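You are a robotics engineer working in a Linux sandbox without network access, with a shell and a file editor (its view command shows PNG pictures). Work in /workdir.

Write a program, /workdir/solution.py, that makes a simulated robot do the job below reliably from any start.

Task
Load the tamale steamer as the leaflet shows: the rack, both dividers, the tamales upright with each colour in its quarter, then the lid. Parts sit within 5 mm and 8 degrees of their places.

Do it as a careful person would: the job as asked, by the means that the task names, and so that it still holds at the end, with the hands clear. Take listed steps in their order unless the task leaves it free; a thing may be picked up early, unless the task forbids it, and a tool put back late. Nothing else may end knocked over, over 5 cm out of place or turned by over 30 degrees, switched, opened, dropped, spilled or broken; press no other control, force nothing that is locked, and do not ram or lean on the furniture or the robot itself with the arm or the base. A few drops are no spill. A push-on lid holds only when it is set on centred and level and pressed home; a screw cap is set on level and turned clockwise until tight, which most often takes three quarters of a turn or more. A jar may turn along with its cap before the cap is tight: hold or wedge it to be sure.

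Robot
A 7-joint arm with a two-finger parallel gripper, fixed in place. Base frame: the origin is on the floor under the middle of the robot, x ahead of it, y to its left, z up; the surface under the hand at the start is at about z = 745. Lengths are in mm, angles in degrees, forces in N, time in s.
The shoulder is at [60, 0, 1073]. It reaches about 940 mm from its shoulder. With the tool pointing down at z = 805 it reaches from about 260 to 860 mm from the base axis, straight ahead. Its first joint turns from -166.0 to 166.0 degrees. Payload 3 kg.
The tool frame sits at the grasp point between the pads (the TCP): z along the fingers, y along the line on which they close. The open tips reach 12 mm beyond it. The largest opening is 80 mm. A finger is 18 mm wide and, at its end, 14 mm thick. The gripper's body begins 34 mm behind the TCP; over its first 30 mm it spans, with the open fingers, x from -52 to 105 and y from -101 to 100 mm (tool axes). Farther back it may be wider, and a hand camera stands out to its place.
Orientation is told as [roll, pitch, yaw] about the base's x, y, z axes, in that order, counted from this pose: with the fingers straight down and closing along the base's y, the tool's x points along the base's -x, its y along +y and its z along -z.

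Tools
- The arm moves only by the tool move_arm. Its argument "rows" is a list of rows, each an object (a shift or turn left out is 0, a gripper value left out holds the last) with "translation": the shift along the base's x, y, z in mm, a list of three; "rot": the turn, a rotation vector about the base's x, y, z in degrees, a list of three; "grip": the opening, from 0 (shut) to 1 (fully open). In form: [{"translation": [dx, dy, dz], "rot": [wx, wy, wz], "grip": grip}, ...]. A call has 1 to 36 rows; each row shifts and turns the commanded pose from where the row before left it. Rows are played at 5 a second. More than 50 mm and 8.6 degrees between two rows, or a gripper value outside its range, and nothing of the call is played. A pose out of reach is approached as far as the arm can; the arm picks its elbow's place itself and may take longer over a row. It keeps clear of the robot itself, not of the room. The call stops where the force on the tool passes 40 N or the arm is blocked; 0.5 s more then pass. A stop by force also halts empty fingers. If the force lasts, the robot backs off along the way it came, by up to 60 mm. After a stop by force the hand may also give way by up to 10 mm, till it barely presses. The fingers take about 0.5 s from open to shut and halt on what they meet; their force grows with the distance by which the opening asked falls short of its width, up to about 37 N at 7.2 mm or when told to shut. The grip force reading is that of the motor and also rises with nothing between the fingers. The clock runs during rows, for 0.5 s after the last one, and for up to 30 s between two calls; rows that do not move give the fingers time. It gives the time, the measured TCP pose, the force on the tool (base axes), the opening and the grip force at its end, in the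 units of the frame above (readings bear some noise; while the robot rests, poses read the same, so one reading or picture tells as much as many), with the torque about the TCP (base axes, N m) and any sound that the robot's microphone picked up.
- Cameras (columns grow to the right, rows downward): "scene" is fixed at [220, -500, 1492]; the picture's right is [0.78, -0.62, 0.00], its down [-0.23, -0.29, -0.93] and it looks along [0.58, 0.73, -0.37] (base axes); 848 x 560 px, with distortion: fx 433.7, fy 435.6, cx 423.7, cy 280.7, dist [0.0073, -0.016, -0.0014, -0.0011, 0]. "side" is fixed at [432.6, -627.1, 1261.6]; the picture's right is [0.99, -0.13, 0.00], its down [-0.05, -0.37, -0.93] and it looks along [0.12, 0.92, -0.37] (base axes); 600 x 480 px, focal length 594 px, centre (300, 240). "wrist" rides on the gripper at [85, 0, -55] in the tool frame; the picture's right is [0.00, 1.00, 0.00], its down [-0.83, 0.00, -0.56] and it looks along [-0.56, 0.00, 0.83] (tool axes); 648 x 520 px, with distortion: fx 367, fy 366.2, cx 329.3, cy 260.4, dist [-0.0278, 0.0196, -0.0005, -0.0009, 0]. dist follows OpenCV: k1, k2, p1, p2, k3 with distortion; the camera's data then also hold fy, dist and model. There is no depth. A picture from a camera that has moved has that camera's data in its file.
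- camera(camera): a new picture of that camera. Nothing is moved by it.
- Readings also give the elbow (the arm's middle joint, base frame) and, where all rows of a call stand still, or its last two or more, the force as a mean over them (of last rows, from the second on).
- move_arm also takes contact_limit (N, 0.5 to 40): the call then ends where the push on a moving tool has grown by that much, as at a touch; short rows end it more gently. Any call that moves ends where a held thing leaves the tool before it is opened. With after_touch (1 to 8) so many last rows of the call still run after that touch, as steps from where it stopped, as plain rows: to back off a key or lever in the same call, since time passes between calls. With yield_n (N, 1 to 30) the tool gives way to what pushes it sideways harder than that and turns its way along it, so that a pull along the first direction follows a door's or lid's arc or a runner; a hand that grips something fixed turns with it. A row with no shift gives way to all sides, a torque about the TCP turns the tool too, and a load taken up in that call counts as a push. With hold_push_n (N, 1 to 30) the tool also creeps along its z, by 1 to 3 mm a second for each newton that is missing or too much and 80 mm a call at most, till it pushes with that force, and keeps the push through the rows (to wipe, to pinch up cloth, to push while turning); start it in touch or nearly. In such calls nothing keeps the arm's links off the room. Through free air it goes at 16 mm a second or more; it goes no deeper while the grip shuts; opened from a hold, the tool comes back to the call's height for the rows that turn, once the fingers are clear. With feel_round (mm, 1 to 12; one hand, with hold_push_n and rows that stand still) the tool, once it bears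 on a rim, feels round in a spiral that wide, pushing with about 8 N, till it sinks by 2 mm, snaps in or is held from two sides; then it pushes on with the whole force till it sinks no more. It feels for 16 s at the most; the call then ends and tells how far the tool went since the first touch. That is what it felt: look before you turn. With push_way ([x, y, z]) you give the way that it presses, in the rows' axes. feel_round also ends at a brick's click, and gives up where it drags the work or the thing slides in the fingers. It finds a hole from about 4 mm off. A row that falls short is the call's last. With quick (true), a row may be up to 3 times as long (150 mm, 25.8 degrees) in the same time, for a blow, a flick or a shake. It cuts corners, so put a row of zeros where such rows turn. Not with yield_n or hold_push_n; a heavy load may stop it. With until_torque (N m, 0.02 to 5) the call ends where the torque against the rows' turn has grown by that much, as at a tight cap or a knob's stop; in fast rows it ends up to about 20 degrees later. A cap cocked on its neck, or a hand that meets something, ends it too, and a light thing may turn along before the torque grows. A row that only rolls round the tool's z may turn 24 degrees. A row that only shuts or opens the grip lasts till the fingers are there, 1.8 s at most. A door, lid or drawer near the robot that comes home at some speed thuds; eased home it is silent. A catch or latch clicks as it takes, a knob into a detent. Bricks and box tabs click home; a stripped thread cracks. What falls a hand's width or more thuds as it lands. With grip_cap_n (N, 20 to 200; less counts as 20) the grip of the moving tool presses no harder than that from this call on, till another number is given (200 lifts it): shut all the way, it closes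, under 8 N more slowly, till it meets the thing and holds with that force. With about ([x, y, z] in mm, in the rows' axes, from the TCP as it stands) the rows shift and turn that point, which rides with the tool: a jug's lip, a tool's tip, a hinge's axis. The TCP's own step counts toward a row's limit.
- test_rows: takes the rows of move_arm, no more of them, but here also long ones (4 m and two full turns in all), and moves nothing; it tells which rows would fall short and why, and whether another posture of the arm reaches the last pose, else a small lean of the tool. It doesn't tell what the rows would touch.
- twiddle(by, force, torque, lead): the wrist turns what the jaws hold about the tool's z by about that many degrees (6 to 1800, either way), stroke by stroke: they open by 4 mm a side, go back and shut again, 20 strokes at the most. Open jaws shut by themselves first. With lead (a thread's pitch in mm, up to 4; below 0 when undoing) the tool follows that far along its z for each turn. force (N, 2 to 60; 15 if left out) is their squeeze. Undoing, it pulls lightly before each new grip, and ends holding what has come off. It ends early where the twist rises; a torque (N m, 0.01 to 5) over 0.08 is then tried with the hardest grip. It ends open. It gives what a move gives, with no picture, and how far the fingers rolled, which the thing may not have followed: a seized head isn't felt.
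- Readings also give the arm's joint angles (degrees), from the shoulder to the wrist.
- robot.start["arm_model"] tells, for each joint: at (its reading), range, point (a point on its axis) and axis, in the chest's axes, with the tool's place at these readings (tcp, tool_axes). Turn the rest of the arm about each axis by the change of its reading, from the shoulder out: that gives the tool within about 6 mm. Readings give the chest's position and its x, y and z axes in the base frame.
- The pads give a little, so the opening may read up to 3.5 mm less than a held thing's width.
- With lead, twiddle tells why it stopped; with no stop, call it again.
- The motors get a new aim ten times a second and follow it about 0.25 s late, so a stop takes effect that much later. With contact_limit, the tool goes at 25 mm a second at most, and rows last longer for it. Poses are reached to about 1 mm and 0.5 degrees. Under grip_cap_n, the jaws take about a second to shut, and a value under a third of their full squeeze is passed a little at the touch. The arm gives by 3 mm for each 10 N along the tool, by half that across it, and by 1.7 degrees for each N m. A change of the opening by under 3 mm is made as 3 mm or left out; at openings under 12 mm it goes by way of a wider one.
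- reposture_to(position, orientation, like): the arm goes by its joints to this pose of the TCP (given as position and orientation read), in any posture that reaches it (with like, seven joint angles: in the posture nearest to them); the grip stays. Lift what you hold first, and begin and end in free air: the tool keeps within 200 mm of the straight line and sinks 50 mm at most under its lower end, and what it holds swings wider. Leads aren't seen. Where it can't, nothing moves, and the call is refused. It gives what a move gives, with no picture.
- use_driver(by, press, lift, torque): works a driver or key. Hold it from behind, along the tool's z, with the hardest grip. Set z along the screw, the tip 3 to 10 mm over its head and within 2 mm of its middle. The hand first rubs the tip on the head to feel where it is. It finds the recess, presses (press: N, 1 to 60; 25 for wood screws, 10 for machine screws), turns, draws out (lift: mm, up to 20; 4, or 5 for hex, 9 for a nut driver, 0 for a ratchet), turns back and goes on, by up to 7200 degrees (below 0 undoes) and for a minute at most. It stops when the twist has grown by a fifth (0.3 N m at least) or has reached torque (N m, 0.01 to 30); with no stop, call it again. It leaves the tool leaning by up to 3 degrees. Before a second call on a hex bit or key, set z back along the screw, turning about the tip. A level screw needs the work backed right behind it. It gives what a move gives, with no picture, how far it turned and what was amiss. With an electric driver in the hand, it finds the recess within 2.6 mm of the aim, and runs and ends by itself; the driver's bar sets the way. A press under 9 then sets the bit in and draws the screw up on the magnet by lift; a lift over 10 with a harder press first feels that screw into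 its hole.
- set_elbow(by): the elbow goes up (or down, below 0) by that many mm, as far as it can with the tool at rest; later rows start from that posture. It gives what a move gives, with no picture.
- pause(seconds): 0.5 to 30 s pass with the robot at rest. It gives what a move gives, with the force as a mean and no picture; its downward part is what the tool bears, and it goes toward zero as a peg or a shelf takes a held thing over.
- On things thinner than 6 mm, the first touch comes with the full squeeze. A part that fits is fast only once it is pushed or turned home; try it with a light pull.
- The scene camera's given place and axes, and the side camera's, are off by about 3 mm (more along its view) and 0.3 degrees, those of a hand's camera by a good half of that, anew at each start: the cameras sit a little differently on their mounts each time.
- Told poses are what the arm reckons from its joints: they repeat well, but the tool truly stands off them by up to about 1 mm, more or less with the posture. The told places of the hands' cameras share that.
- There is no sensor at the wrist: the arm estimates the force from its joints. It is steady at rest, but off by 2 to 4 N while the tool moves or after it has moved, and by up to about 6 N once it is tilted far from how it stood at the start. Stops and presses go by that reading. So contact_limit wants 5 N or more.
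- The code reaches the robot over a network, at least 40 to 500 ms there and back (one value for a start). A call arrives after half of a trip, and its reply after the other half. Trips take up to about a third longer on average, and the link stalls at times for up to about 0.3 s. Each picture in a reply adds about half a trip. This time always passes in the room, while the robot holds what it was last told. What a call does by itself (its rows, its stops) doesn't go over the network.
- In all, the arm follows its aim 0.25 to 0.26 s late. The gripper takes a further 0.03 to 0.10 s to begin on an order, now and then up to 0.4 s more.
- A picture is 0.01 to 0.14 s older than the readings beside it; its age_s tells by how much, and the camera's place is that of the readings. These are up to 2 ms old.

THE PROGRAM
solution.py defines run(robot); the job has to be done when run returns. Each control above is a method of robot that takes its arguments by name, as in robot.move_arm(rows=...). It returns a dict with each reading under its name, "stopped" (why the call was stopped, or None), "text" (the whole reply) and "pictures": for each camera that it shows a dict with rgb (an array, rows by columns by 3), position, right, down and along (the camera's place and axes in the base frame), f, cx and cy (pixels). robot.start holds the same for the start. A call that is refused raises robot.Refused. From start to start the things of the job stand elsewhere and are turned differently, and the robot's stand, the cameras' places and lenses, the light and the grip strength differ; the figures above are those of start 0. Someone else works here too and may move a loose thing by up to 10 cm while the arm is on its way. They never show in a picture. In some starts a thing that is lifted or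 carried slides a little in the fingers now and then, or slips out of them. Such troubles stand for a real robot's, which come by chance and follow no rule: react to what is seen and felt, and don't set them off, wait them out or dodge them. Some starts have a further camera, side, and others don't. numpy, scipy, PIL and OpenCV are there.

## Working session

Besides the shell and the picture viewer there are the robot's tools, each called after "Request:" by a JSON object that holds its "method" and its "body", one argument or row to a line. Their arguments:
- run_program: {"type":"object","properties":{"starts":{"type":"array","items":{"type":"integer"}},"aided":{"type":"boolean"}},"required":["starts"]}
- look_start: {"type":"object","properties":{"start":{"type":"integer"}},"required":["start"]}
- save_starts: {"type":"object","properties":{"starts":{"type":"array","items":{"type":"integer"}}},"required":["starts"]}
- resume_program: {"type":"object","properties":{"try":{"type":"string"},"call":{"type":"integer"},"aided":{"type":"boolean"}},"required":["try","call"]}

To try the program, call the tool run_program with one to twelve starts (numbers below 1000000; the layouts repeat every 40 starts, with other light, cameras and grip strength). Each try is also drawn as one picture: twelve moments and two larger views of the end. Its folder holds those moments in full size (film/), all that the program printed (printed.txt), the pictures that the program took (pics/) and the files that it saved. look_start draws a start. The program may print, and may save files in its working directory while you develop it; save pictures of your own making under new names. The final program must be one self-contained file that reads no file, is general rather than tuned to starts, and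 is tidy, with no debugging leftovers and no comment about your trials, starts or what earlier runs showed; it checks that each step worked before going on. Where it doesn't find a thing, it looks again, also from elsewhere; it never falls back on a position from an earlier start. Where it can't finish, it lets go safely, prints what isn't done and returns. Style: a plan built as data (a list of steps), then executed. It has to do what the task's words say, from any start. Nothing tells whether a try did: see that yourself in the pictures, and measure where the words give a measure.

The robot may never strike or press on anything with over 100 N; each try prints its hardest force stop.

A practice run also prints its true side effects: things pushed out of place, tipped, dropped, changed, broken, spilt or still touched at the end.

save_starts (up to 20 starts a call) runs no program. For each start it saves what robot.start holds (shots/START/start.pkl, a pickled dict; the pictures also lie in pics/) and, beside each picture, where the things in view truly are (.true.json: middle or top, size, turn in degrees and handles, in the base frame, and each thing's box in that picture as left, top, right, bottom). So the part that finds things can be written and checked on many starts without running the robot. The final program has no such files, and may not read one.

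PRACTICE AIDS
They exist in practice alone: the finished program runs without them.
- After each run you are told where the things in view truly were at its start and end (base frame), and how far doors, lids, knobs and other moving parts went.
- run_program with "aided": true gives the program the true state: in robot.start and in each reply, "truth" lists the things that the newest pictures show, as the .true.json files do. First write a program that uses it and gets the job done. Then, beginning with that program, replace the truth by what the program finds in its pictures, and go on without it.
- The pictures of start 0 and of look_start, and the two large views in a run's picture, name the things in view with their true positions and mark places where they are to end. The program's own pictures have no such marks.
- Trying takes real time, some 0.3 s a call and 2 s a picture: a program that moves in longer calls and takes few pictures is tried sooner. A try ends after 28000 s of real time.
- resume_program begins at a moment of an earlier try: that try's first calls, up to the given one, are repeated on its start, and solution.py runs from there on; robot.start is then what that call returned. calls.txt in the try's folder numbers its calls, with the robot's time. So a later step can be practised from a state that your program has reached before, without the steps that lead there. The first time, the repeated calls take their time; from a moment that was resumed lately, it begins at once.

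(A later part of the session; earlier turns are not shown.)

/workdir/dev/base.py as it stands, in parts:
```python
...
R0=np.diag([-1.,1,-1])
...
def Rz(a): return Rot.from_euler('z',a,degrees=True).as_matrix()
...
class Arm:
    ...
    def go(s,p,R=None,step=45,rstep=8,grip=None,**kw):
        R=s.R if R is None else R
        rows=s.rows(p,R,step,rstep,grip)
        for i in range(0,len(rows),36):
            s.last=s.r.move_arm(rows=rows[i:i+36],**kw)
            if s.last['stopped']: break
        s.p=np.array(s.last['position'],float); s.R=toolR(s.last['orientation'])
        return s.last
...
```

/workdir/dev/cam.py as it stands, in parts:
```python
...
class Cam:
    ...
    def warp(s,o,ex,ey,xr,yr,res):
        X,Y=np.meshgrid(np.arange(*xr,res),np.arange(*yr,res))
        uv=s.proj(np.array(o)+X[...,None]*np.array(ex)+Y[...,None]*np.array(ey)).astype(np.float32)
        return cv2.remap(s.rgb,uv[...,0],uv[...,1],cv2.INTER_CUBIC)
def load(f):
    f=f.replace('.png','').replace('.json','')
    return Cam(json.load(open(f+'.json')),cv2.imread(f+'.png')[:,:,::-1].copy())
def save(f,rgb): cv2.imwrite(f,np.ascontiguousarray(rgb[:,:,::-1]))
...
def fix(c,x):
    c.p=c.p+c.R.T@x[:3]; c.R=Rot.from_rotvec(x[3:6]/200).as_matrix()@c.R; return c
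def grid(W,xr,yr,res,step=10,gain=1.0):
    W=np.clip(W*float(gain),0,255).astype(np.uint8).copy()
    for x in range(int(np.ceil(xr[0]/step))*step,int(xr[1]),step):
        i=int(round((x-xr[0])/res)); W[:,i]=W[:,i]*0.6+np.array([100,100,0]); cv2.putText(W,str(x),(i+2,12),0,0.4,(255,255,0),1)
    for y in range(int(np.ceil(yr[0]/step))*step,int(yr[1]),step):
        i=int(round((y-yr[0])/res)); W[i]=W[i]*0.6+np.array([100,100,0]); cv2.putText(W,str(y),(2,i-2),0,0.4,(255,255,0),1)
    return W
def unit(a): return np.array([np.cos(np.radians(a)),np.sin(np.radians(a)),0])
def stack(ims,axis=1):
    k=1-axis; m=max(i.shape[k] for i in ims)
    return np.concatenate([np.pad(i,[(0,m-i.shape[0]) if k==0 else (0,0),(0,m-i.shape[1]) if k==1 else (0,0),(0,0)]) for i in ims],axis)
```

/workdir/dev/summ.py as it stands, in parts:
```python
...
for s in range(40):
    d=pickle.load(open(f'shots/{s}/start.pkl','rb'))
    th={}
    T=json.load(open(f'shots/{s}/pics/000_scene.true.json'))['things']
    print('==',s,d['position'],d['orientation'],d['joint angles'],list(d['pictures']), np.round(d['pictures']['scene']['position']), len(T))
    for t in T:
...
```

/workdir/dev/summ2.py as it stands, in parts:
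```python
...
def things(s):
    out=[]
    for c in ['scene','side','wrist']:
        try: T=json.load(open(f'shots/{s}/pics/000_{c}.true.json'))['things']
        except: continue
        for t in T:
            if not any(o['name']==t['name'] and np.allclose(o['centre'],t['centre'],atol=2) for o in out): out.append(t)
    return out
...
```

Request:
{"method": "run_program", "body": {
  "starts": [5],
  "aided": true
}}

```text
start 5: the program ran to its end; ended at 35 s after 23 calls; force stops 0; side effects: steamer rack is still touched; picture: runs/008_start5/film.png
truly, at the start (base frame, mm): small tamale pot middle [499.0, 371.0, 821.0], turned -45.0 degrees; steamer rack middle [161.0, 530.0, 786.0], turned 55.0 degrees; lower divider middle [315.0, 661.0, 799.0], turned -45.0 degrees; upper divider middle [350.0, 696.0, 799.0], turned -45.0 degrees; frozen green tamale middle [385.0, 523.0, 804.0], turned 104.0 degrees; frozen green tamale middle [607.0, 206.0, 804.0], turned 151.0 degrees; frozen red tamale middle [262.0, 421.0, 804.0], turned 90.0 degrees; frozen red tamale middle [441.0, 596.0, 804.0], turned 78.0 degrees; frozen pink tamale middle [641.0, 280.0, 804.0], turned -45.0 degrees; frozen pink tamale middle [301.0, 619.0, 804.0], turned 126.0 degrees; frozen yellow tamale middle [498.0, 171.0, 804.0], turned 132.0 degrees; frozen yellow tamale middle [758.0, 301.0, 804.0], turned 162.0 degrees; glass steamer lid middle [728.0, 141.0, 777.0], turned -45.0 degrees; blue board middle [499.0, 371.0, 760.0], turned -45.0 degrees
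truly, at the end (base frame, mm): small tamale pot middle [499.0, 371.0, 821.0], turned -45.0 degrees; steamer rack middle [500.0, -169.0, 1118.0], turned -83.0 degrees; lower divider middle [315.0, 661.0, 799.0], turned -45.0 degrees; upper divider middle [350.0, 696.0, 799.0], turned -45.0 degrees; frozen green tamale middle [385.0, 523.0, 804.0], turned 104.0 degrees; frozen green tamale middle [607.0, 206.0, 804.0], turned 151.0 degrees; frozen red tamale middle [262.0, 421.0, 804.0], turned 90.0 degrees; frozen red tamale middle [441.0, 596.0, 804.0], turned 78.0 degrees; frozen pink tamale middle [641.0, 280.0, 804.0], turned -45.0 degrees; frozen pink tamale middle [301.0, 619.0, 804.0], turned 126.0 degrees; frozen yellow tamale middle [498.0, 171.0, 804.0], turned 132.0 degrees; frozen yellow tamale middle [758.0, 301.0, 804.0], turned 162.0 degrees; glass steamer lid middle [728.0, 141.0, 777.0], turned -45.0 degrees
 [500.9, -168.8, 1059.5] [-0.1, 0.0, 7.0] 32.2 None
 [499.9, -169.3, 1060.3] [-0.1, 0.1, -82.9] 32.2 None
 [161.4, 530.4, 817.8] [-0.2, 0.0, 54.9] 48.2 None
 [500.2, -170.0, 1149.7] [-0.1, 0.2, 7.2] 21.8 None
 [499.6, -170.2, 1150.6] [-0.1, 0.2, -38.4] 21.8 None
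 [500.1, -169.6, 1150.4] [0.0, -0.1, -83.2] 21.8 None
```

```bash
cd /workdir; python3 - <<'E'
import sys,glob; sys.path.insert(0,'dev')
from cam import *
def V(c,o,ex,ey,xr,yr,res,step=10,gain=1.4): return grid(c.warp(o,ex,ey,xr,yr,res),xr,yr,res,step,gain)
s=[load(f) for f in sorted(glob.glob('runs/008_start5/pics/*side.png'))[1:]]
A=V(s[0],[500.9,-168.8,1059.5],unit(7),[0,0,-1],(-130,130),(-180,20),0.33,20,1.1)
B=V(s[1],[499.9,-169.3,1060.3],unit(7),[0,0,-1],(-130,130),(-180,20),0.33,20,1.1)
C=[V(c,[500,-170,1150],unit(7),[0,0,-1],(-90,90),(-20,85),0.345,20,1.3) for c in s[2:]]
save('dev/m1.png',stack([stack([A,B]),stack(C)],0))
E
```

```text
(no output)
```

View /workdir/dev/m1.png

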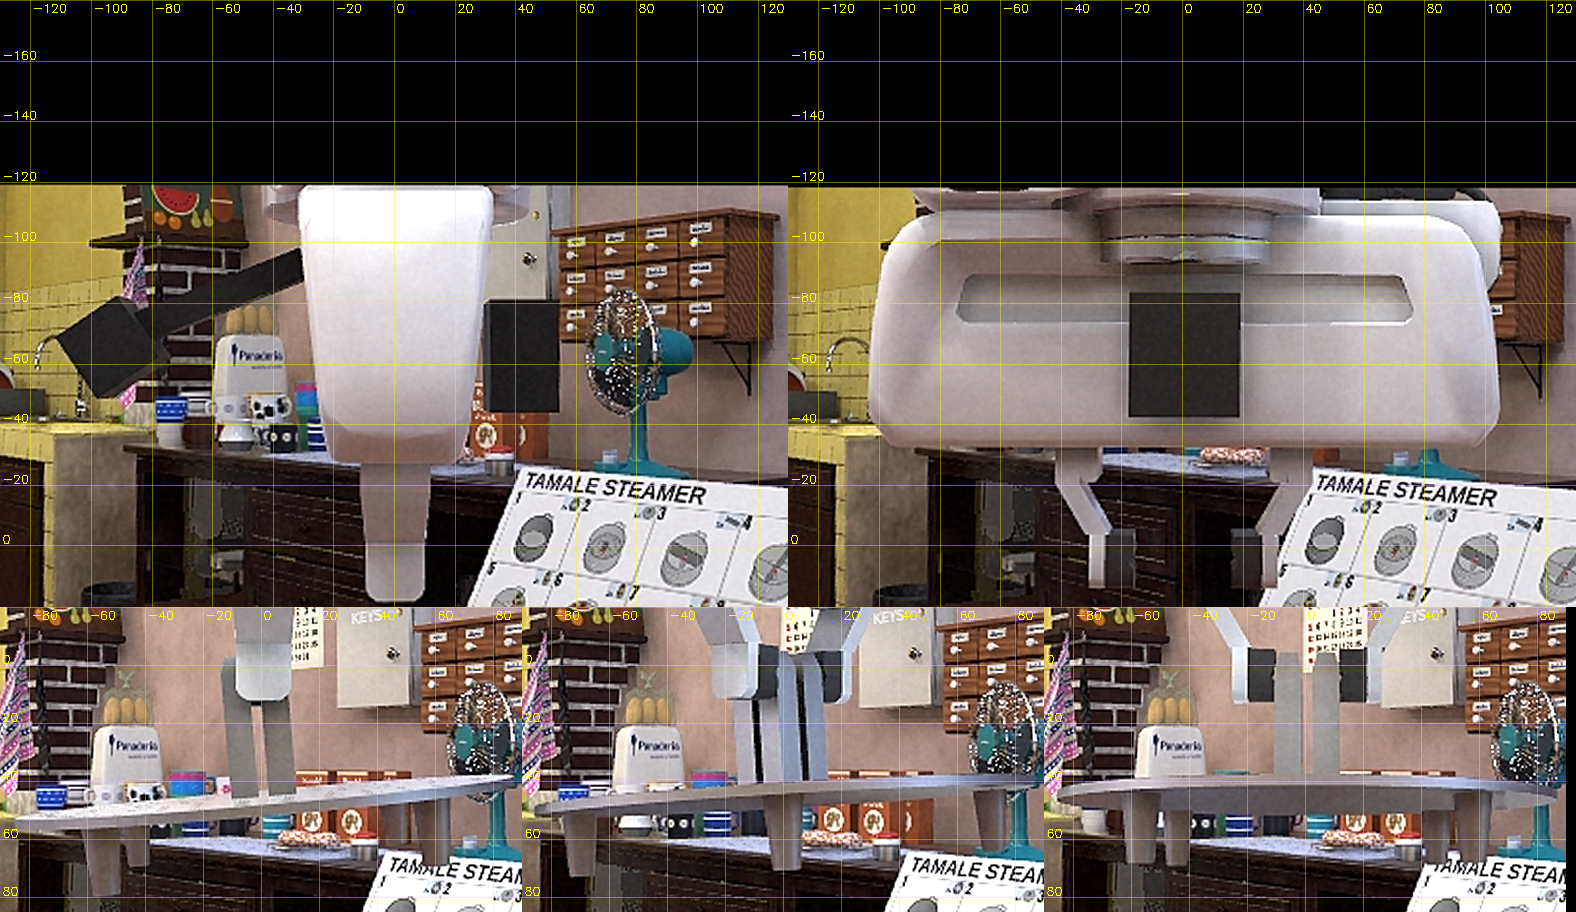

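```bash
cd /workdir
cat > solution.py <<'E'
import sys; sys.path.insert(0,'/workdir/dev')
from base import *
def run(robot):
    a=Arm(robot)
    T=[]
    for c in ('scene','side'):
        for t in robot.camera(camera=c)['truth']:
            if not any(o['centre']==t['centre'] for o in T): T.append(t)
    g=lambda n:[t for t in T if n in t['name']]
    def st(tag=''):
        r=a.last; print(tag,r['position'],r['orientation'],'F',r['force'],'gap',r['finger_gap'],(r['stopped'] or '')[:30],r.get('sound',''))
    def fine(p,R,n=2,**k):
        for i in range(n): a.go(np.array(p,float),R,**k)
    def grip(w):
        a.last=robot.move_arm(rows=[{'grip':w/80}]); st('  grip')
    pot=g('pot')[0]; P=np.array(pot['centre'],float); P[2]=0; B=Rz(pot['yaw']); py=pot['yaw']
    def tr(n):
        r=robot.camera(camera='wrist'); print('  ',[(t['name'][-13:],(B.T@(np.array(t['centre'])-P)).round(1).tolist(),t['yaw'],t['tilt']) for t in r['truth'] if any(k in t['name'] for k in n) and np.hypot(*(np.array(t['centre'])-P)[:2])<90])
    RC=np.array(g('rack')[0]['centre'],float); RC[2]=0
    for name,off,yaw in (('lower',0,py+90),('upper',18,py)):
        d=g(name)[0]; c=np.array(d['centre'],float); R=Rz(d['yaw'])@R0; c=c+R[:,0]*off
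        a.go([c[0],c[1],960],R,grip=0.25); fine([c[0],c[1],870],R); fine([c[0],c[1],834],R,1); grip(0)
        a.go([c[0],c[1],1000],step=25); R=Rz(yaw)@R0; q=RC+R[:,0]*off
        fine([q[0],q[1],1000],R,1,step=30); robot.camera(camera='wrist'); fine([q[0],q[1],960 if off else 918],R,step=20); st(name)
        a.go([q[0],q[1],859],R,step=5,contact_limit=8); st('down'); tr(['div','rack']); grip(10); a.go(a.p+[0,0,110]); tr(['div','rack'])
    k=0
    for qi,col in enumerate(('green','red','pink','yellow')):
        for t,ang in zip(g(col),(23.3,66.7)):
            ang+=90*qi; c=np.array(t['centre'],float); top=t['foot_top_z'][1]
            out=np.degrees(np.arctan2(*(c-P)[1::-1])); 
            yaw=(out+90-45+90)%180-90+45-90
            yaw=(out-45+90)%180-90+45
            R=Rz(yaw)@R0; depth=10; tip=11
            a.go([c[0],c[1],990],R,grip=0.55); fine([c[0],c[1],top+40],R); fine([c[0],c[1],top-depth+tip],R,1); grip(0)
            a.go([c[0],c[1],1010],step=25); st('  up')
            aa=-68 if k<7 else -82
            close=py+ang+aa; yaw=(close-90-45+90)%180-90+45; R=Rz(yaw)@R0
            q=RC+Rz(py+ang)@[58.5,0,0]
            fine([q[0],q[1],1010],R,1,step=30); robot.camera(camera='wrist'); fine([q[0],q[1],985],R); fine([q[0],q[1],900],R,2,step=12)
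            w=a.last['finger_gap']
            a.go([q[0],q[1],882.5-depth+tip-1.5],R,step=4,contact_limit=6); st(col); grip(w+4); a.go(a.p+[0,0,30],step=10); a.go(a.p+[0,0,80]); tr([col]); k+=1
    tr(['tamale','div','rack'])
    l=g('lid')[0]; c=np.array(l['centre'],float); R=Rz(0)@R0
    a.go([c[0],c[1],990],R,grip=0.6); fine([c[0],c[1],840],R); fine([c[0],c[1],797],R,1); grip(0); a.go([c[0],c[1],990],step=25); robot.camera(camera='wrist')
    fine([P[0],P[1],990],R,1,step=30); fine([P[0],P[1],950],R); a.go([P[0],P[1],915],R,step=3,contact_limit=6); st('lid'); grip(50); a.go(a.p+[0,0,100]); tr(['lid','pot','tamale'])
E
```

```text
(no output)
```

Request:
{"method": "resume_program", "body": {
  "try": "007_start21",
  "call": 25,
  "aided": true
}}

```text
start 21: the program ran to its end; ended at 301 s after 183 calls; force stops 0; side effects: none; picture: runs/009_start21/film.png
truly, at the start (base frame, mm): small tamale pot middle [428.0, 300.0, 821.0], turned -45.0 degrees; steamer rack middle [136.0, 526.0, 790.0], turned -144.0 degrees; lower divider middle [244.0, 590.0, 799.0], turned -45.0 degrees; upper divider middle [279.0, 626.0, 799.0], turned -45.0 degrees; frozen green tamale middle [362.0, 536.0, 804.0], turned 135.0 degrees; frozen green tamale middle [515.0, 20.0, 804.0], turned -134.0 degrees; frozen red tamale middle [201.0, 349.0, 804.0], turned 2.0 degrees; frozen red tamale middle [394.0, 466.0, 804.0], turned -124.0 degrees; frozen pink tamale middle [590.0, 258.0, 804.0], turned 164.0 degrees; frozen pink tamale middle [262.0, 419.0, 804.0], turned 47.0 degrees; frozen yellow tamale middle [534.0, 210.0, 804.0], turned -164.0 degrees; frozen yellow tamale middle [697.0, 231.0, 804.0], turned 66.0 degrees; glass steamer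 lid middle [658.0, 71.0, 777.0], turned -45.0 degrees; blue board middle [428.0, 300.0, 760.0], turned -45.0 degrees; steamer leaflet middle [672.0, 495.0, 878.0], turned -42.0 degrees
truly, at the end (base frame, mm): small tamale pot middle [428.0, 301.0, 821.0], turned -45.0 degrees; steamer rack middle [425.0, 300.0, 794.0], turned -135.0 degrees; lower divider middle [425.0, 300.0, 827.0], turned 45.0 degrees; upper divider middle [425.0, 300.0, 827.0], turned -44.0 degrees; frozen green tamale middle [480.0, 278.0, 832.0], turned 29.0 degrees; frozen green tamale middle [479.0, 322.0, 832.0], turned 162.0 degrees; frozen red tamale middle [447.0, 355.0, 832.0], turned 104.0 degrees; frozen red tamale middle [403.0, 355.0, 832.0], turned -92.0 degrees; frozen pink tamale middle [372.0, 324.0, 832.0], turned 178.0 degrees; frozen pink tamale middle [372.0, 279.0, 832.0], turned 119.0 degrees; frozen yellow tamale middle [401.0, 246.0, 832.0], turned -33.0 degrees; frozen yellow tamale middle [448.0, 247.0, 832.0], turned -161.0 degrees; glass steamer lid middle [428.0, 300.0, 905.0], turned -45.0 degrees; blue board middle [428.0, 300.0, 760.0], turned -45.0 degrees; steamer leaflet middle [672.0, 495.0, 878.0], turned -42.0 degrees
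.7, 884.9] [0.1, 0.0, 43.4] F [-1.5, 0.9, 1.2] gap 27.6 stopped in row 5: the force on 
  grip [372.0, 278.7, 884.9] [0.0, 0.0, 43.4] F [-1.4, 1.2, -0.2] gap 31.5  
   [('n pink tamale', [-56.6, -22.6, 832.0], 178.0, 0), ('n pink tamale', [-24.7, -54.4, 832.0], 119.0, 0)]
  grip [533.6, 210.1, 855.1] [-0.1, 0.0, -40.2] F [-1.9, -0.1, 0.1] gap 29.2  
  up [534.1, 209.5, 1009.9] [-0.1, 0.1, -40.2] F [-1.1, -0.7, -3.0] gap 29.2  
yellow [404.7, 245.9, 884.4] [-0.3, 0.0, 90.2] F [-2.1, 0.4, -0.1] gap 29.2 stopped in row 5: the force on 
  grip [404.8, 245.9, 884.4] [-0.3, 0.0, 90.7] F [-1.4, 0.9, 0.3] gap 33.1  
   [('yellow tamale', [21.2, -53.7, 832.0], -33.0, 0)]
  grip [696.7, 231.8, 855.7] [0.1, 0.0, -14.1] F [-1.0, 1.5, -1.1] gap 28.5  
  up [697.3, 230.5, 1009.6] [0.1, 0.1, -14.1] F [-0.8, 1.4, -1.4] gap 28.5  
yellow [448.1, 246.4, 884.2] [-0.2, 0.1, 119.7] F [0.2, 0.1, 0.0] gap 28.3 stopped in row 5: the force on 
  grip [448.0, 246.3, 884.3] [-0.2, 0.1, 119.7] F [-0.2, 0.3, -0.3] gap 32.4  
   [('yellow tamale', [19.1, -57.3, 832.0], -33.0, 0), ('yellow tamale', [51.6, -23.3, 832.0], -161.0, 0)]
   [('ll tamale pot', [-0.7, 0.7, 821.0], -45.0, 0), ('steamer rack', [-2.1, -2.1, 794.0], -135.0, 0), ('lower divider', [-2.1, -2.1, 827.0], 45.0, 0), ('upper divider', [-2.1, -2.1, 827.0], -44.0, 0), (' green tamale', [52.3, 21.2, 832.0], 29.0, 0), (' green tamale', [20.5, 51.6, 832.0], 162.0, 0), ('en red tamale', [-26.2, 51.6, 832.0], 104.0, 0), ('en red tamale', [-56.6, 21.2, 832.0], -92.0, 0), ('n pink tamale', [-56.6, -22.6, 832.0], 178.0, 0), ('n pink tamale', [-24.7, -54.4, 832.0], 119.0, 0), ('yellow tamale', [19.1, -57.3, 832.0], -33.0, 0), ('yellow tamale', [51.6, -23.3, 832.0], -161.0, 0)]
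  grip [658.0, 70.4, 797.2] [-0.1, 0.2, -0.1] F [-2.7, 0.5, 1.1] gap 30.8  
lid [428.2, 299.8, 925.2] [-0.1, -0.1, -0.1] F [-0.8, -0.3, -3.4] gap 30.8 stopped in row 11: the force o 
  grip [428.2, 299.9, 925.3] [-0.1, 0.0, -0.1] F [-0.9, -0.4, -0.6] gap 49.9  
   [('ll tamale pot', [-0.7, 0.7, 821.0], -45.0, 0), (' green tamale', [52.3, 21.2, 832.0], 29.0, 0), (' green tamale', [20.5, 51.6, 832.0], 162.0, 0), ('en red tamale', [-25.5, 52.3, 832.0], 104.0, 0), ('en red tamale', [-56.6, 21.2, 832.0], -92.0, 0), ('n pink tamale', [-56.6, -22.6, 832.0], 178.0, 0), ('n pink tamale', [-24.7, -54.4, 832.0], 119.0, 0), ('yellow tamale', [19.1, -57.3, 832.0], -33.0, 0), ('yellow tamale', [51.6, -23.3, 832.0], -161.0, 0), ('s steamer lid', [0.0, 0.0, 905.0], -45.0, 0)]
```

```bash
cd /workdir; grep -vE "^   \[|up " runs/009_start21/printed.txt | cut -c1-130; python3 - <<'E'
import cv2,glob,numpy as np,sys
sys.path.insert(0,'dev'); from cam import *
w=sorted(glob.glob('runs/009_start21/pics/*wrist.png')); print(len(w),[f[-13:-10] for f in w])
w=[f for f in w if int(f[-13:-10])>30]
ims=[cv2.resize(cv2.imread(w[i]),None,fx=.7,fy=.7,interpolation=cv2.INTER_AREA) for i in (0,2,3,5,6,7,12,20,21,23,24,1)]
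cv2.imwrite('dev/m1.png',stack([stack(ims[:4]),stack(ims[4:8]),stack(ims[8:])],0))
E
```

```text
  grip [243.5, 590.2, 834.3] [-0.1, -0.3, -44.9] F [-1.1, 1.2, -0.1] gap 1.8  
lower [425.8, 300.1, 918.7] [0.1, 0.1, 44.8] F [-0.8, -0.4, -1.2] gap 1.8  
down [426.8, 300.4, 862.2] [0.0, -0.1, 44.7] F [-1.7, 0.7, 1.1] gap 1.8 stopped in row 12: the force o 
  grip [426.4, 299.8, 862.2] [0.0, -0.1, 45.3] F [-1.4, 1.7, -0.4] gap 9.7  
  grip [266.7, 638.5, 833.8] [0.2, 0.4, -44.8] F [-0.9, 1.4, 0.8] gap 1.6  
upper [413.5, 312.4, 960.2] [0.0, 0.3, -45.1] F [-1.7, 0.2, -0.5] gap 1.6  
down [413.5, 312.9, 862.2] [-0.2, -0.1, -45.1] F [-1.5, 0.2, 0.6] gap 1.6 stopped in row 21: the force o 
  grip [413.5, 312.9, 862.2] [-0.2, 0.0, -45.0] F [-1.1, -0.2, 0.3] gap 9.4  
  grip [361.8, 535.4, 855.0] [0.0, -0.5, 105.8] F [-0.5, -0.4, 1.3] gap 29.2  
green [480.6, 278.7, 884.4] [0.1, -0.3, 0.5] F [-2.4, 0.1, 0.1] gap 29.2 stopped in row 5: the force on 
  grip [480.0, 277.7, 884.5] [0.1, -0.3, 0.5] F [-1.8, 0.0, -0.4] gap 33.1  
  grip [514.0, 20.3, 855.3] [0.0, 0.1, 107.3] F [-1.7, 1.9, 1.0] gap 29.2  
green [480.8, 321.8, 884.4] [0.1, 0.0, 43.5] F [-1.0, 0.2, 0.9] gap 29.2 stopped in row 5: the force on 
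  grip [480.6, 321.0, 884.2] [0.1, 0.0, 43.5] F [-1.0, 1.3, 1.0] gap 33.1  
  grip [201.1, 348.1, 855.9] [0.0, 0.3, -12.1] F [-1.3, 0.1, -0.6] gap 28.3  
red [448.0, 354.2, 884.0] [-0.4, 0.0, 90.6] F [-0.5, 1.4, 3.5] gap 28.3  
  grip [448.0, 354.1, 884.2] [-0.5, 0.1, 90.5] F [-1.0, 0.7, -0.5] gap 32.2  
  grip [393.6, 466.0, 855.4] [-0.3, -0.3, 101.5] F [-2.1, 0.2, 0.3] gap 28.3  
red [404.2, 355.1, 884.1] [0.3, -0.2, 133.7] F [-0.5, 0.6, 1.1] gap 28.3 stopped in row 5: the force on 
  grip [404.2, 355.1, 884.2] [0.3, -0.2, 133.7] F [0.0, 0.7, 0.9] gap 32.2  
  grip [590.3, 257.9, 854.7] [0.2, 0.1, -14.7] F [-1.1, 0.2, 0.4] gap 29.2  
pink [371.8, 322.9, 884.0] [0.3, -0.2, -0.1] F [-0.5, 0.7, 1.4] gap 29.2 stopped in row 5: the force on 
  grip [371.5, 322.0, 884.2] [-0.1, 0.0, -0.1] F [-0.7, -0.9, 0.8] gap 33.4  
  grip [262.3, 419.0, 855.1] [0.0, 0.1, -35.6] F [-1.1, -0.2, -0.1] gap 29.0  
pink [372.0, 278.7, 884.9] [0.1, 0.0, 43.4] F [-1.5, 0.9, 1.2] gap 27.6 stopped in row 5: the force on 
  grip [372.0, 278.7, 884.9] [0.0, 0.0, 43.4] F [-1.4, 1.2, -0.2] gap 31.5  
  grip [533.6, 210.1, 855.1] [-0.1, 0.0, -40.2] F [-1.9, -0.1, 0.1] gap 29.2  
yellow [404.7, 245.9, 884.4] [-0.3, 0.0, 90.2] F [-2.1, 0.4, -0.1] gap 29.2 stopped in row 5: the force on 
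  grip [404.8, 245.9, 884.4] [-0.3, 0.0, 90.7] F [-1.4, 0.9, 0.3] gap 33.1  
  grip [696.7, 231.8, 855.7] [0.1, 0.0, -14.1] F [-1.0, 1.5, -1.1] gap 28.5  
yellow [448.1, 246.4, 884.2] [-0.2, 0.1, 119.7] F [0.2, 0.1, 0.0] gap 28.3 stopped in row 5: the force on 
  grip [448.0, 246.3, 884.3] [-0.2, 0.1, 119.7] F [-0.2, 0.3, -0.3] gap 32.4  
  grip [658.0, 70.4, 797.2] [-0.1, 0.2, -0.1] F [-2.7, 0.5, 1.1] gap 30.8  
lid [428.2, 299.8, 925.2] [-0.1, -0.1, -0.1] F [-0.8, -0.3, -3.4] gap 30.8 stopped in row 11: the force o 
  grip [428.2, 299.9, 925.3] [-0.1, 0.0, -0.1] F [-0.9, -0.4, -0.6] gap 49.9  
26 ['031', '043', '048', '052', '062', '068', '071', '081', '092', '102', '113', '122', '133', '142', '152', '161', '171', '180', '190', '199', '209', '218', '228', '229', '237', '244']
```

View /workdir/dev/m1.png

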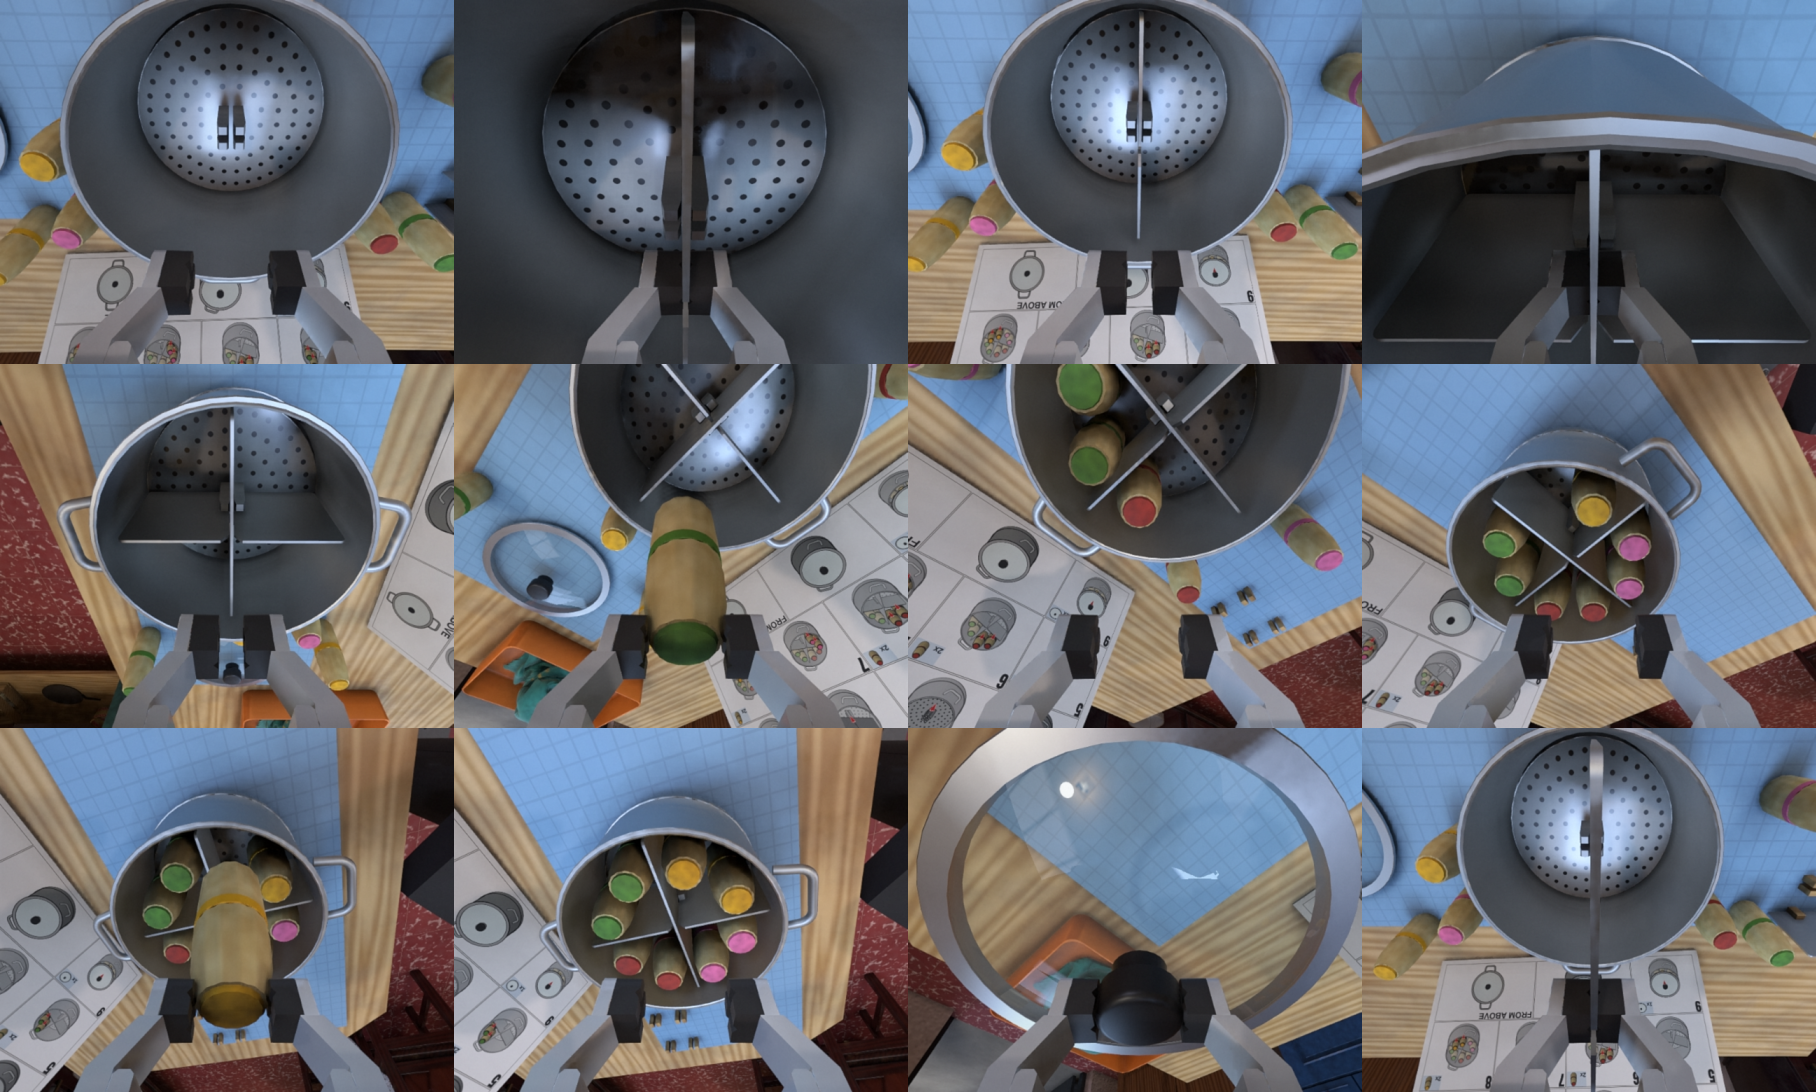

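```bash
cd /workdir
python3 - <<'E'
import sys,pickle; sys.path.insert(0,'dev')
from cam import *
from summ2 import things
# leaflet: register the rectified page in every start picture
o,ex,ey=np.load('dev/leafplane.npy')
x=np.load('dev/cal21.npy'); ref=fix(load('runs/005_start21/pics/003_wrist'),x)
page=ref.warp(o,ex,ey,(-215,215),(-310,5),0.5); save('dev/page.png',page)
g=lambda im:cv2.cvtColor(im,cv2.COLOR_RGB2GRAY).astype(np.float32)
hp=lambda a:cv2.GaussianBlur(a,(0,0),1)-cv2.GaussianBlur(a,(0,0),5)
tpl=hp(g(cv2.resize(page,None,fx=.25,fy=.25,interpolation=cv2.INTER_AREA)))[55:150,10:205]
from scipy.optimize import minimize
out=[];poses=[]
for s in range(40):
    d=pickle.load(open(f'shots/{s}/start.pkl','rb')); T=things(s); ld=[t for t in T if 'lower' in t['name']][0]
    U=unit(ld['yaw']); Vv=unit(ld['yaw']+90); O=np.array(ld['centre'])+335*U-75*Vv; O[2]=745
    best=None
    for cn,p in d['pictures'].items():
        c=Cam(p)
        for dy in range(-16,17,2):
            e=unit(ld['yaw']+dy); n=unit(ld['yaw']+dy+90); f=-n*0.5+np.array([0,0,-.866])
            for v in range(150,300,20):
                W=hp(g(c.warp(O+Vv*v,e,f,(-330,330),(-380,80),2.0)))
                r=cv2.matchTemplate(W,tpl,cv2.TM_CCOEFF_NORMED); _,m,_,l=cv2.minMaxLoc(r)
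                dist=np.linalg.norm(c.p-(O+Vv*v))/c.K[0,0]
                q=m-0.1*dist
                if best is None or q>best[0]: best=(q,m,cn,dy,v,l,c,O+Vv*v,e,f)
    q,m,cn,dy,v,l,c,oo,e,f=best
    dx=-330+2*(l[0]-10)+215; dyy=-380+2*(l[1]-55)+310
    W=c.warp(oo+e*dx+f*dyy,e,f,(-185,185),(-165,-115),0.55); W=np.clip(W*(200./np.percentile(W,70,axis=(0,1))),0,255).astype(np.uint8); cv2.putText(W,str(s),(0,20),0,.6,(255,0,0),2)
    out.append(W); b=oo+e*dx+f*dyy; b=b+(c.p-b)*((745-b[2])/(c.p[2]-b[2])); poses.append((s,round(m,2),dy,int((b-O)@U),int((b-O)@Vv)))
print(poses)
out+= [out[0]*0]*2
save('dev/m1.png',stack([stack(out[i:i+3]) for i in range(0,42,3)],0))
E
```

```text
[(0, 0.62, -14, -133, 238), (1, 0.88, -2, -2, 233), (2, 0.84, 16, 67, 245), (3, 1.0, -16, -215, 538), (4, 0.95, -10, 12, 255), (5, 0.67, 2, -119, 219), (6, 0.93, 0, 23, 249), (7, 1.0, -10, -33, 870), (8, 0.88, 10, 47, 222), (9, 1.0, -2, 25, 346), (10, 0.88, 8, -16, 204), (11, 0.94, 2, -85, 263), (12, 1.0, 14, -280, 629), (13, 1.0, 16, -274, 607), (14, 0.95, 8, -108, 259), (15, 0.89, 10, -8, 261), (16, 0.98, -12, -57, 247), (17, 0.91, 8, 6, 224), (18, 1.0, -14, -221, 631), (19, 1.0, 16, -271, 457), (20, 0.88, -4, -65, 245), (21, 0.91, 4, 48, 207), (22, 1.0, 6, 58, 355), (23, 0.94, 12, 33, 253), (24, 1.0, 14, 14, 464), (25, 0.95, 6, 45, 200), (26, 1.0, 12, -106, 399), (27, 1.0, -16, 54, 273), (28, 0.92, -6, 62, 243), (29, 1.0, 4, -270, 542), (30, 0.88, 4, 59, 180), (31, 0.93, 16, 44, 250), (32, 1.0, -16, -155, 567), (33, 1.0, 4, -27, 441), (34, 1.0, 12, 146, 342), (35, 1.0, -16, -184, 499), (36, 0.95, -4, 39, 202), (37, 0.89, 0, -14, 191), (38, 1.0, 14, -286, 474), (39, 0.92, 14, -70, 223)]<stdin>:29: RuntimeWarning: divide by zero encountered in divide
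<stdin>:29: RuntimeWarning: invalid value encountered in multiply
<stdin>:29: RuntimeWarning: invalid value encountered in cast
```

View /workdir/dev/m1.png

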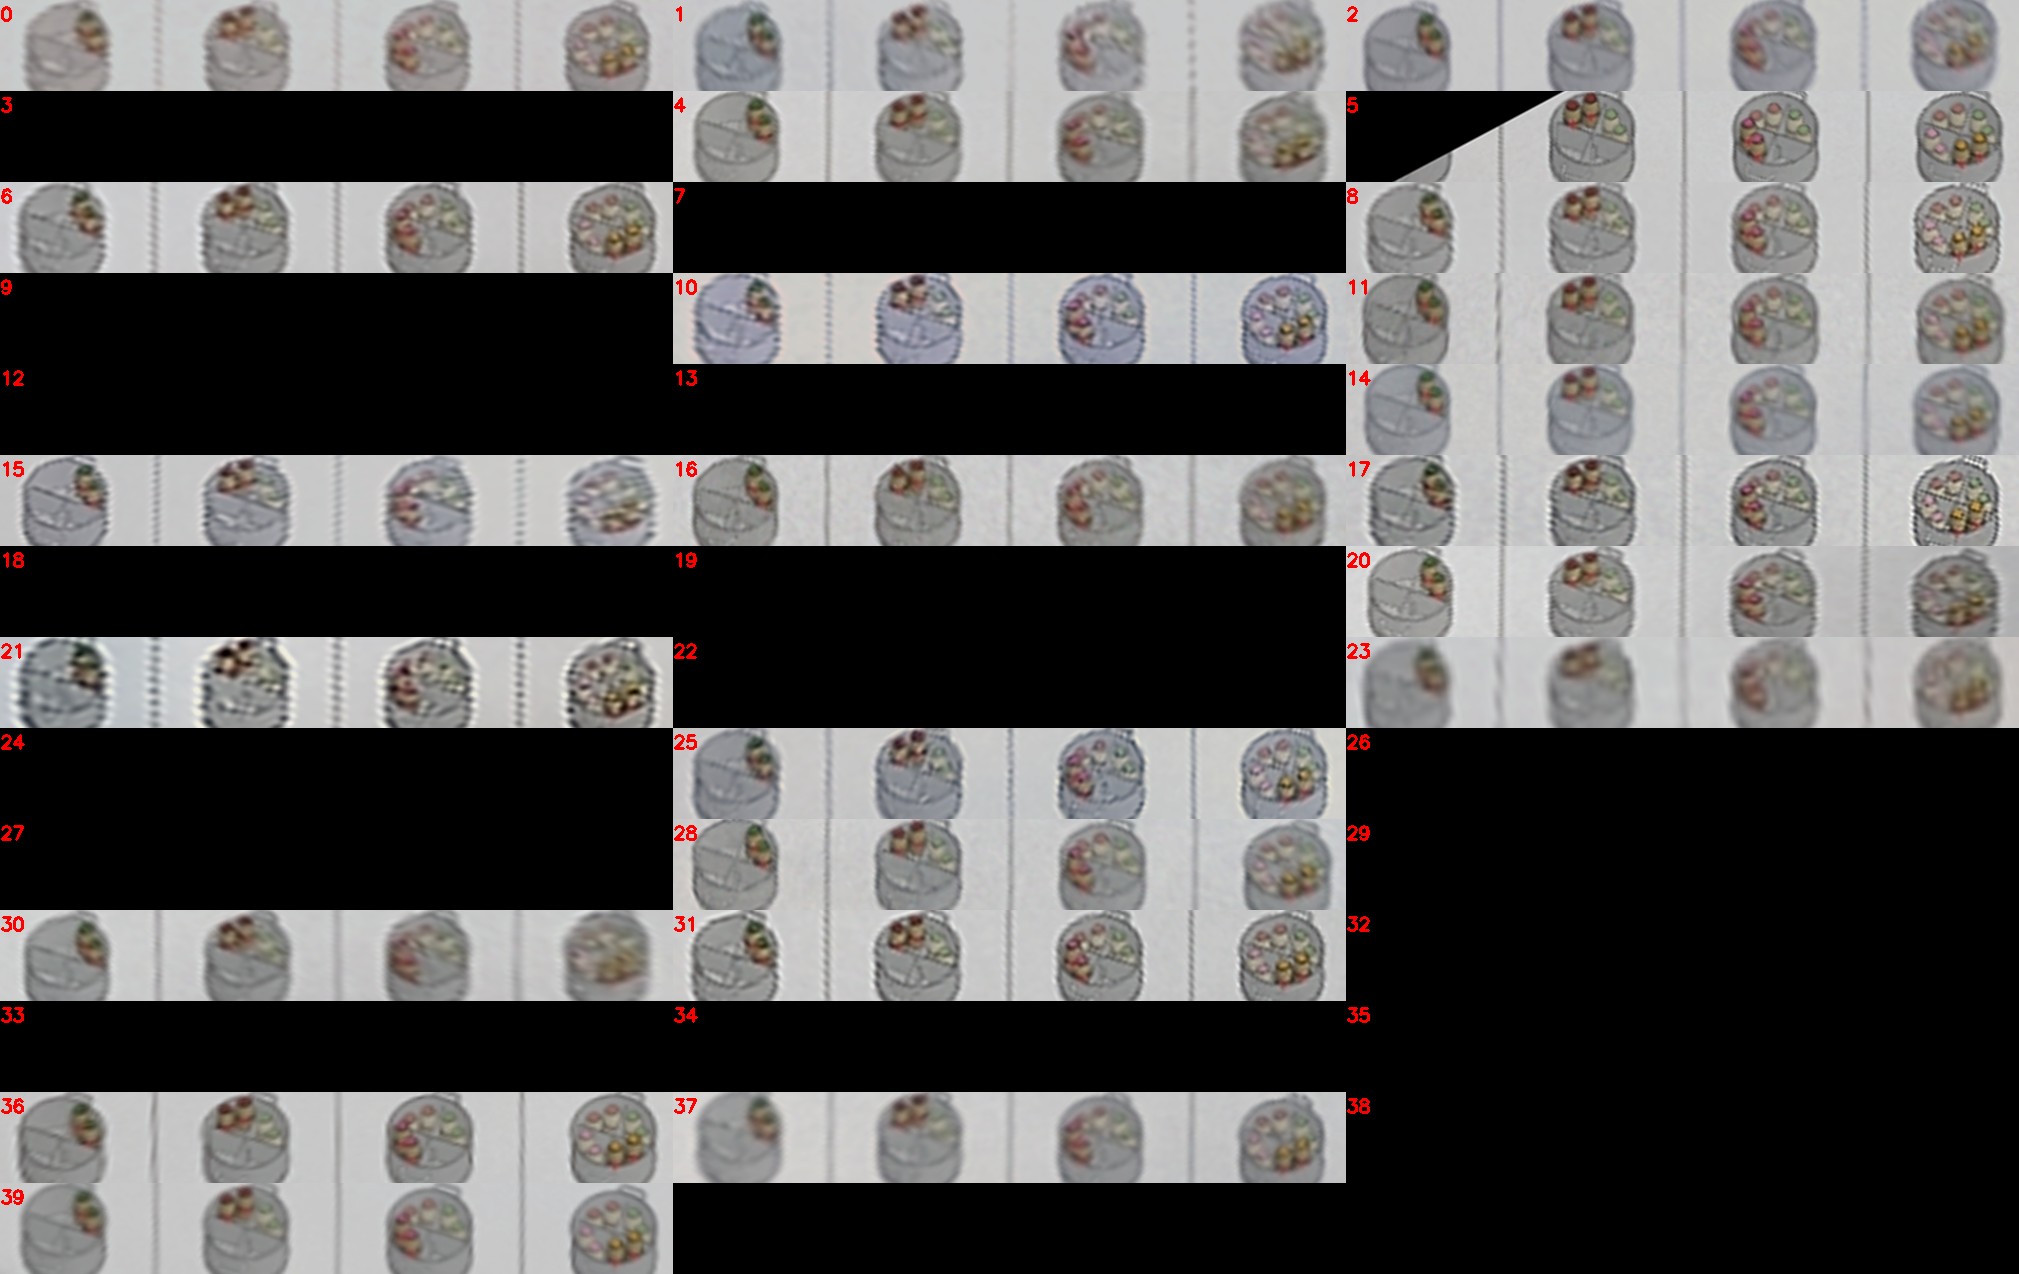

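```bash
cd /workdir; python3 - <<'E'
import sys,pickle; sys.path.insert(0,'dev')
from cam import *
from summ2 import things
page=cv2.imread('dev/page.png')[:,:,::-1].copy()
rng=np.random.default_rng(0)
g=lambda im:cv2.cvtColor(im,cv2.COLOR_RGB2GRAY).astype(np.float32)+rng.normal(0,1,im.shape[:2]).astype(np.float32)
hp=lambda a:cv2.GaussianBlur(a,(0,0),1)-cv2.GaussianBlur(a,(0,0),5)
tpl=hp(g(cv2.resize(page,None,fx=.25,fy=.25,interpolation=cv2.INTER_AREA)))[55:150,10:205]
out=[];poses=[]
for s in [3,7,9,12,13,18,19,22,24,26,27,32,33,34,35,38]:
    d=pickle.load(open(f'shots/{s}/start.pkl','rb')); T=things(s); ld=[t for t in T if 'lower' in t['name']][0]
    U=unit(ld['yaw']); Vv=unit(ld['yaw']+90); O=np.array(ld['centre'])+335*U-75*Vv; O[2]=745
    best=None
    for cn,p in d['pictures'].items():
        c=Cam(p)
        for dy in range(-20,21,2):
            e=unit(ld['yaw']+dy); n=unit(ld['yaw']+dy+90); f=-n*0.5+np.array([0,0,-.866])
            for v in range(150,300,20):
                W=hp(g(c.warp(O+Vv*v,e,f,(-330,330),(-380,80),2.0)))
                r=cv2.matchTemplate(W,tpl,cv2.TM_CCOEFF_NORMED); _,m,_,l=cv2.minMaxLoc(r)
                q=m-0.1*np.linalg.norm(c.p-(O+Vv*v))/c.K[0,0]
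                if best is None or q>best[0]: best=(q,m,cn,dy,v,l,c,O+Vv*v,e,f)
    q,m,cn,dy,v,l,c,oo,e,f=best
    dx=-330+2*(l[0]-10)+215; dyy=-380+2*(l[1]-55)+310
    W=c.warp(oo+e*dx+f*dyy,e,f,(-185,185),(-165,-115),0.75); W=np.clip(W*(200./np.percentile(W,70,axis=(0,1))),0,255).astype(np.uint8); cv2.putText(W,str(s),(0,20),0,.6,(255,0,0),2)
    out.append(W); b=oo+e*dx+f*dyy; b=b+(c.p-b)*((745-b[2])/(c.p[2]-b[2])); poses.append((s,round(m,2),dy,int((b-O)@U),int((b-O)@Vv)))
print(poses)
save('dev/m1.png',stack([stack(out[i:i+2]) for i in range(0,16,2)],0))
# tamale places from panel 8
o,ex,ey=np.load('dev/leafplane.npy'); c=load('runs/006_start21/pics/010_wrist') if 0 else load(sorted(__import__('glob').glob('runs/006_start21/pics/*wrist.png'))[4])
W=c.warp(o,ex,ey,(95,205),(-185,-75),0.125).astype(np.float32)
from scipy.optimize import least_squares
G=cv2.GaussianBlur(W.mean(2),(0,0),1)
pts=[]
from scipy.ndimage import map_coordinates as mc
for a in np.radians(np.r_[np.arange(-55,10,3),np.arange(170,262,3),np.arange(25,160,4)]):
    t=np.linspace(0.965,1.03,40); X=456.5+187*t*np.cos(a); Y=353+157*t*np.sin(a); k=np.argmin(mc(G,[Y,X],order=1)); pts.append((X[k],Y[k]))
pts=np.array(pts); e=least_squares(lambda p:(np.hypot((pts[:,0]-p[0])/p[2],(pts[:,1]-p[1])/p[3])-1)*170,[456,353,187,157],loss='soft_l1',f_scale=.5).x; print('rim',e,np.degrees(np.arcsin(e[3]/e[2])))
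C=[]
for x,y in [(1460,1236),(1420,1168),(1330,1140),(1250,1172),(1217,1249),(1255,1317)]:
    x-=880;y-=880; ref=W[y-5:y+6,x-5:x+6].mean((0,1)); P=W[y-26:y+27,x-26:x+27]; m=(np.linalg.norm(P-ref,axis=2)<17).astype(np.uint8)
    n,l,st,ce=cv2.connectedComponentsWithStats(cv2.morphologyEx(m,cv2.MORPH_OPEN,np.ones((5,5)))); C.append(ce[l[26,26]]+[x-26,y-26])
C=np.array(C); sc=e[2]/91.
def f(p):
    r,a,rot,x0,y0=p; A=np.radians(np.array([a,90-a,90+a,180-a,180+a,270-a])+rot)
    return np.r_[x0+sc*r*np.cos(A)-C[:,0],y0-sc*e[3]/e[2]*r*np.sin(A)-C[:,1]]
s=least_squares(f,[58,23,-20,456,362]); print(s.x,s.fun.round(1), s.x[0]*np.cos(np.radians(s.x[1])),s.x[0]*np.sin(np.radians(s.x[1])))
E
```

```text
[(3, 0.88, 14, -59, 245), (7, 0.91, -14, -14, 253), (9, 0.93, 8, 80, 268), (12, 0.83, 8, 111, 231), (13, 0.89, -12, 58, 236), (18, 0.91, -2, 3, 178), (19, 0.93, 6, 75, 214), (22, 0.65, -2, -80, 190), (24, 0.88, 8, 27, 223), (26, 0.93, -6, 48, 248), (27, 0.89, 6, 62, 223), (32, 0.71, -10, 26, 249), (33, 0.86, 10, -66, 251), (34, 0.82, 8, -29, 199), (35, 0.92, 0, -71, 232), (38, 0.96, 0, 84, 213)]
rim [454.04471887 351.48785473 183.71893889 154.2574929 ] 57.10196499299498
[ 60.14668782  23.49416768 -20.02811076 457.0632022  361.40518609] [ 0.6 -0.2  0.1 -0.2 -0.2 -0.2 -0.2  0.   0.5  0.2 -0.1 -0.4] 55.16056707070622 23.97782091947813
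```

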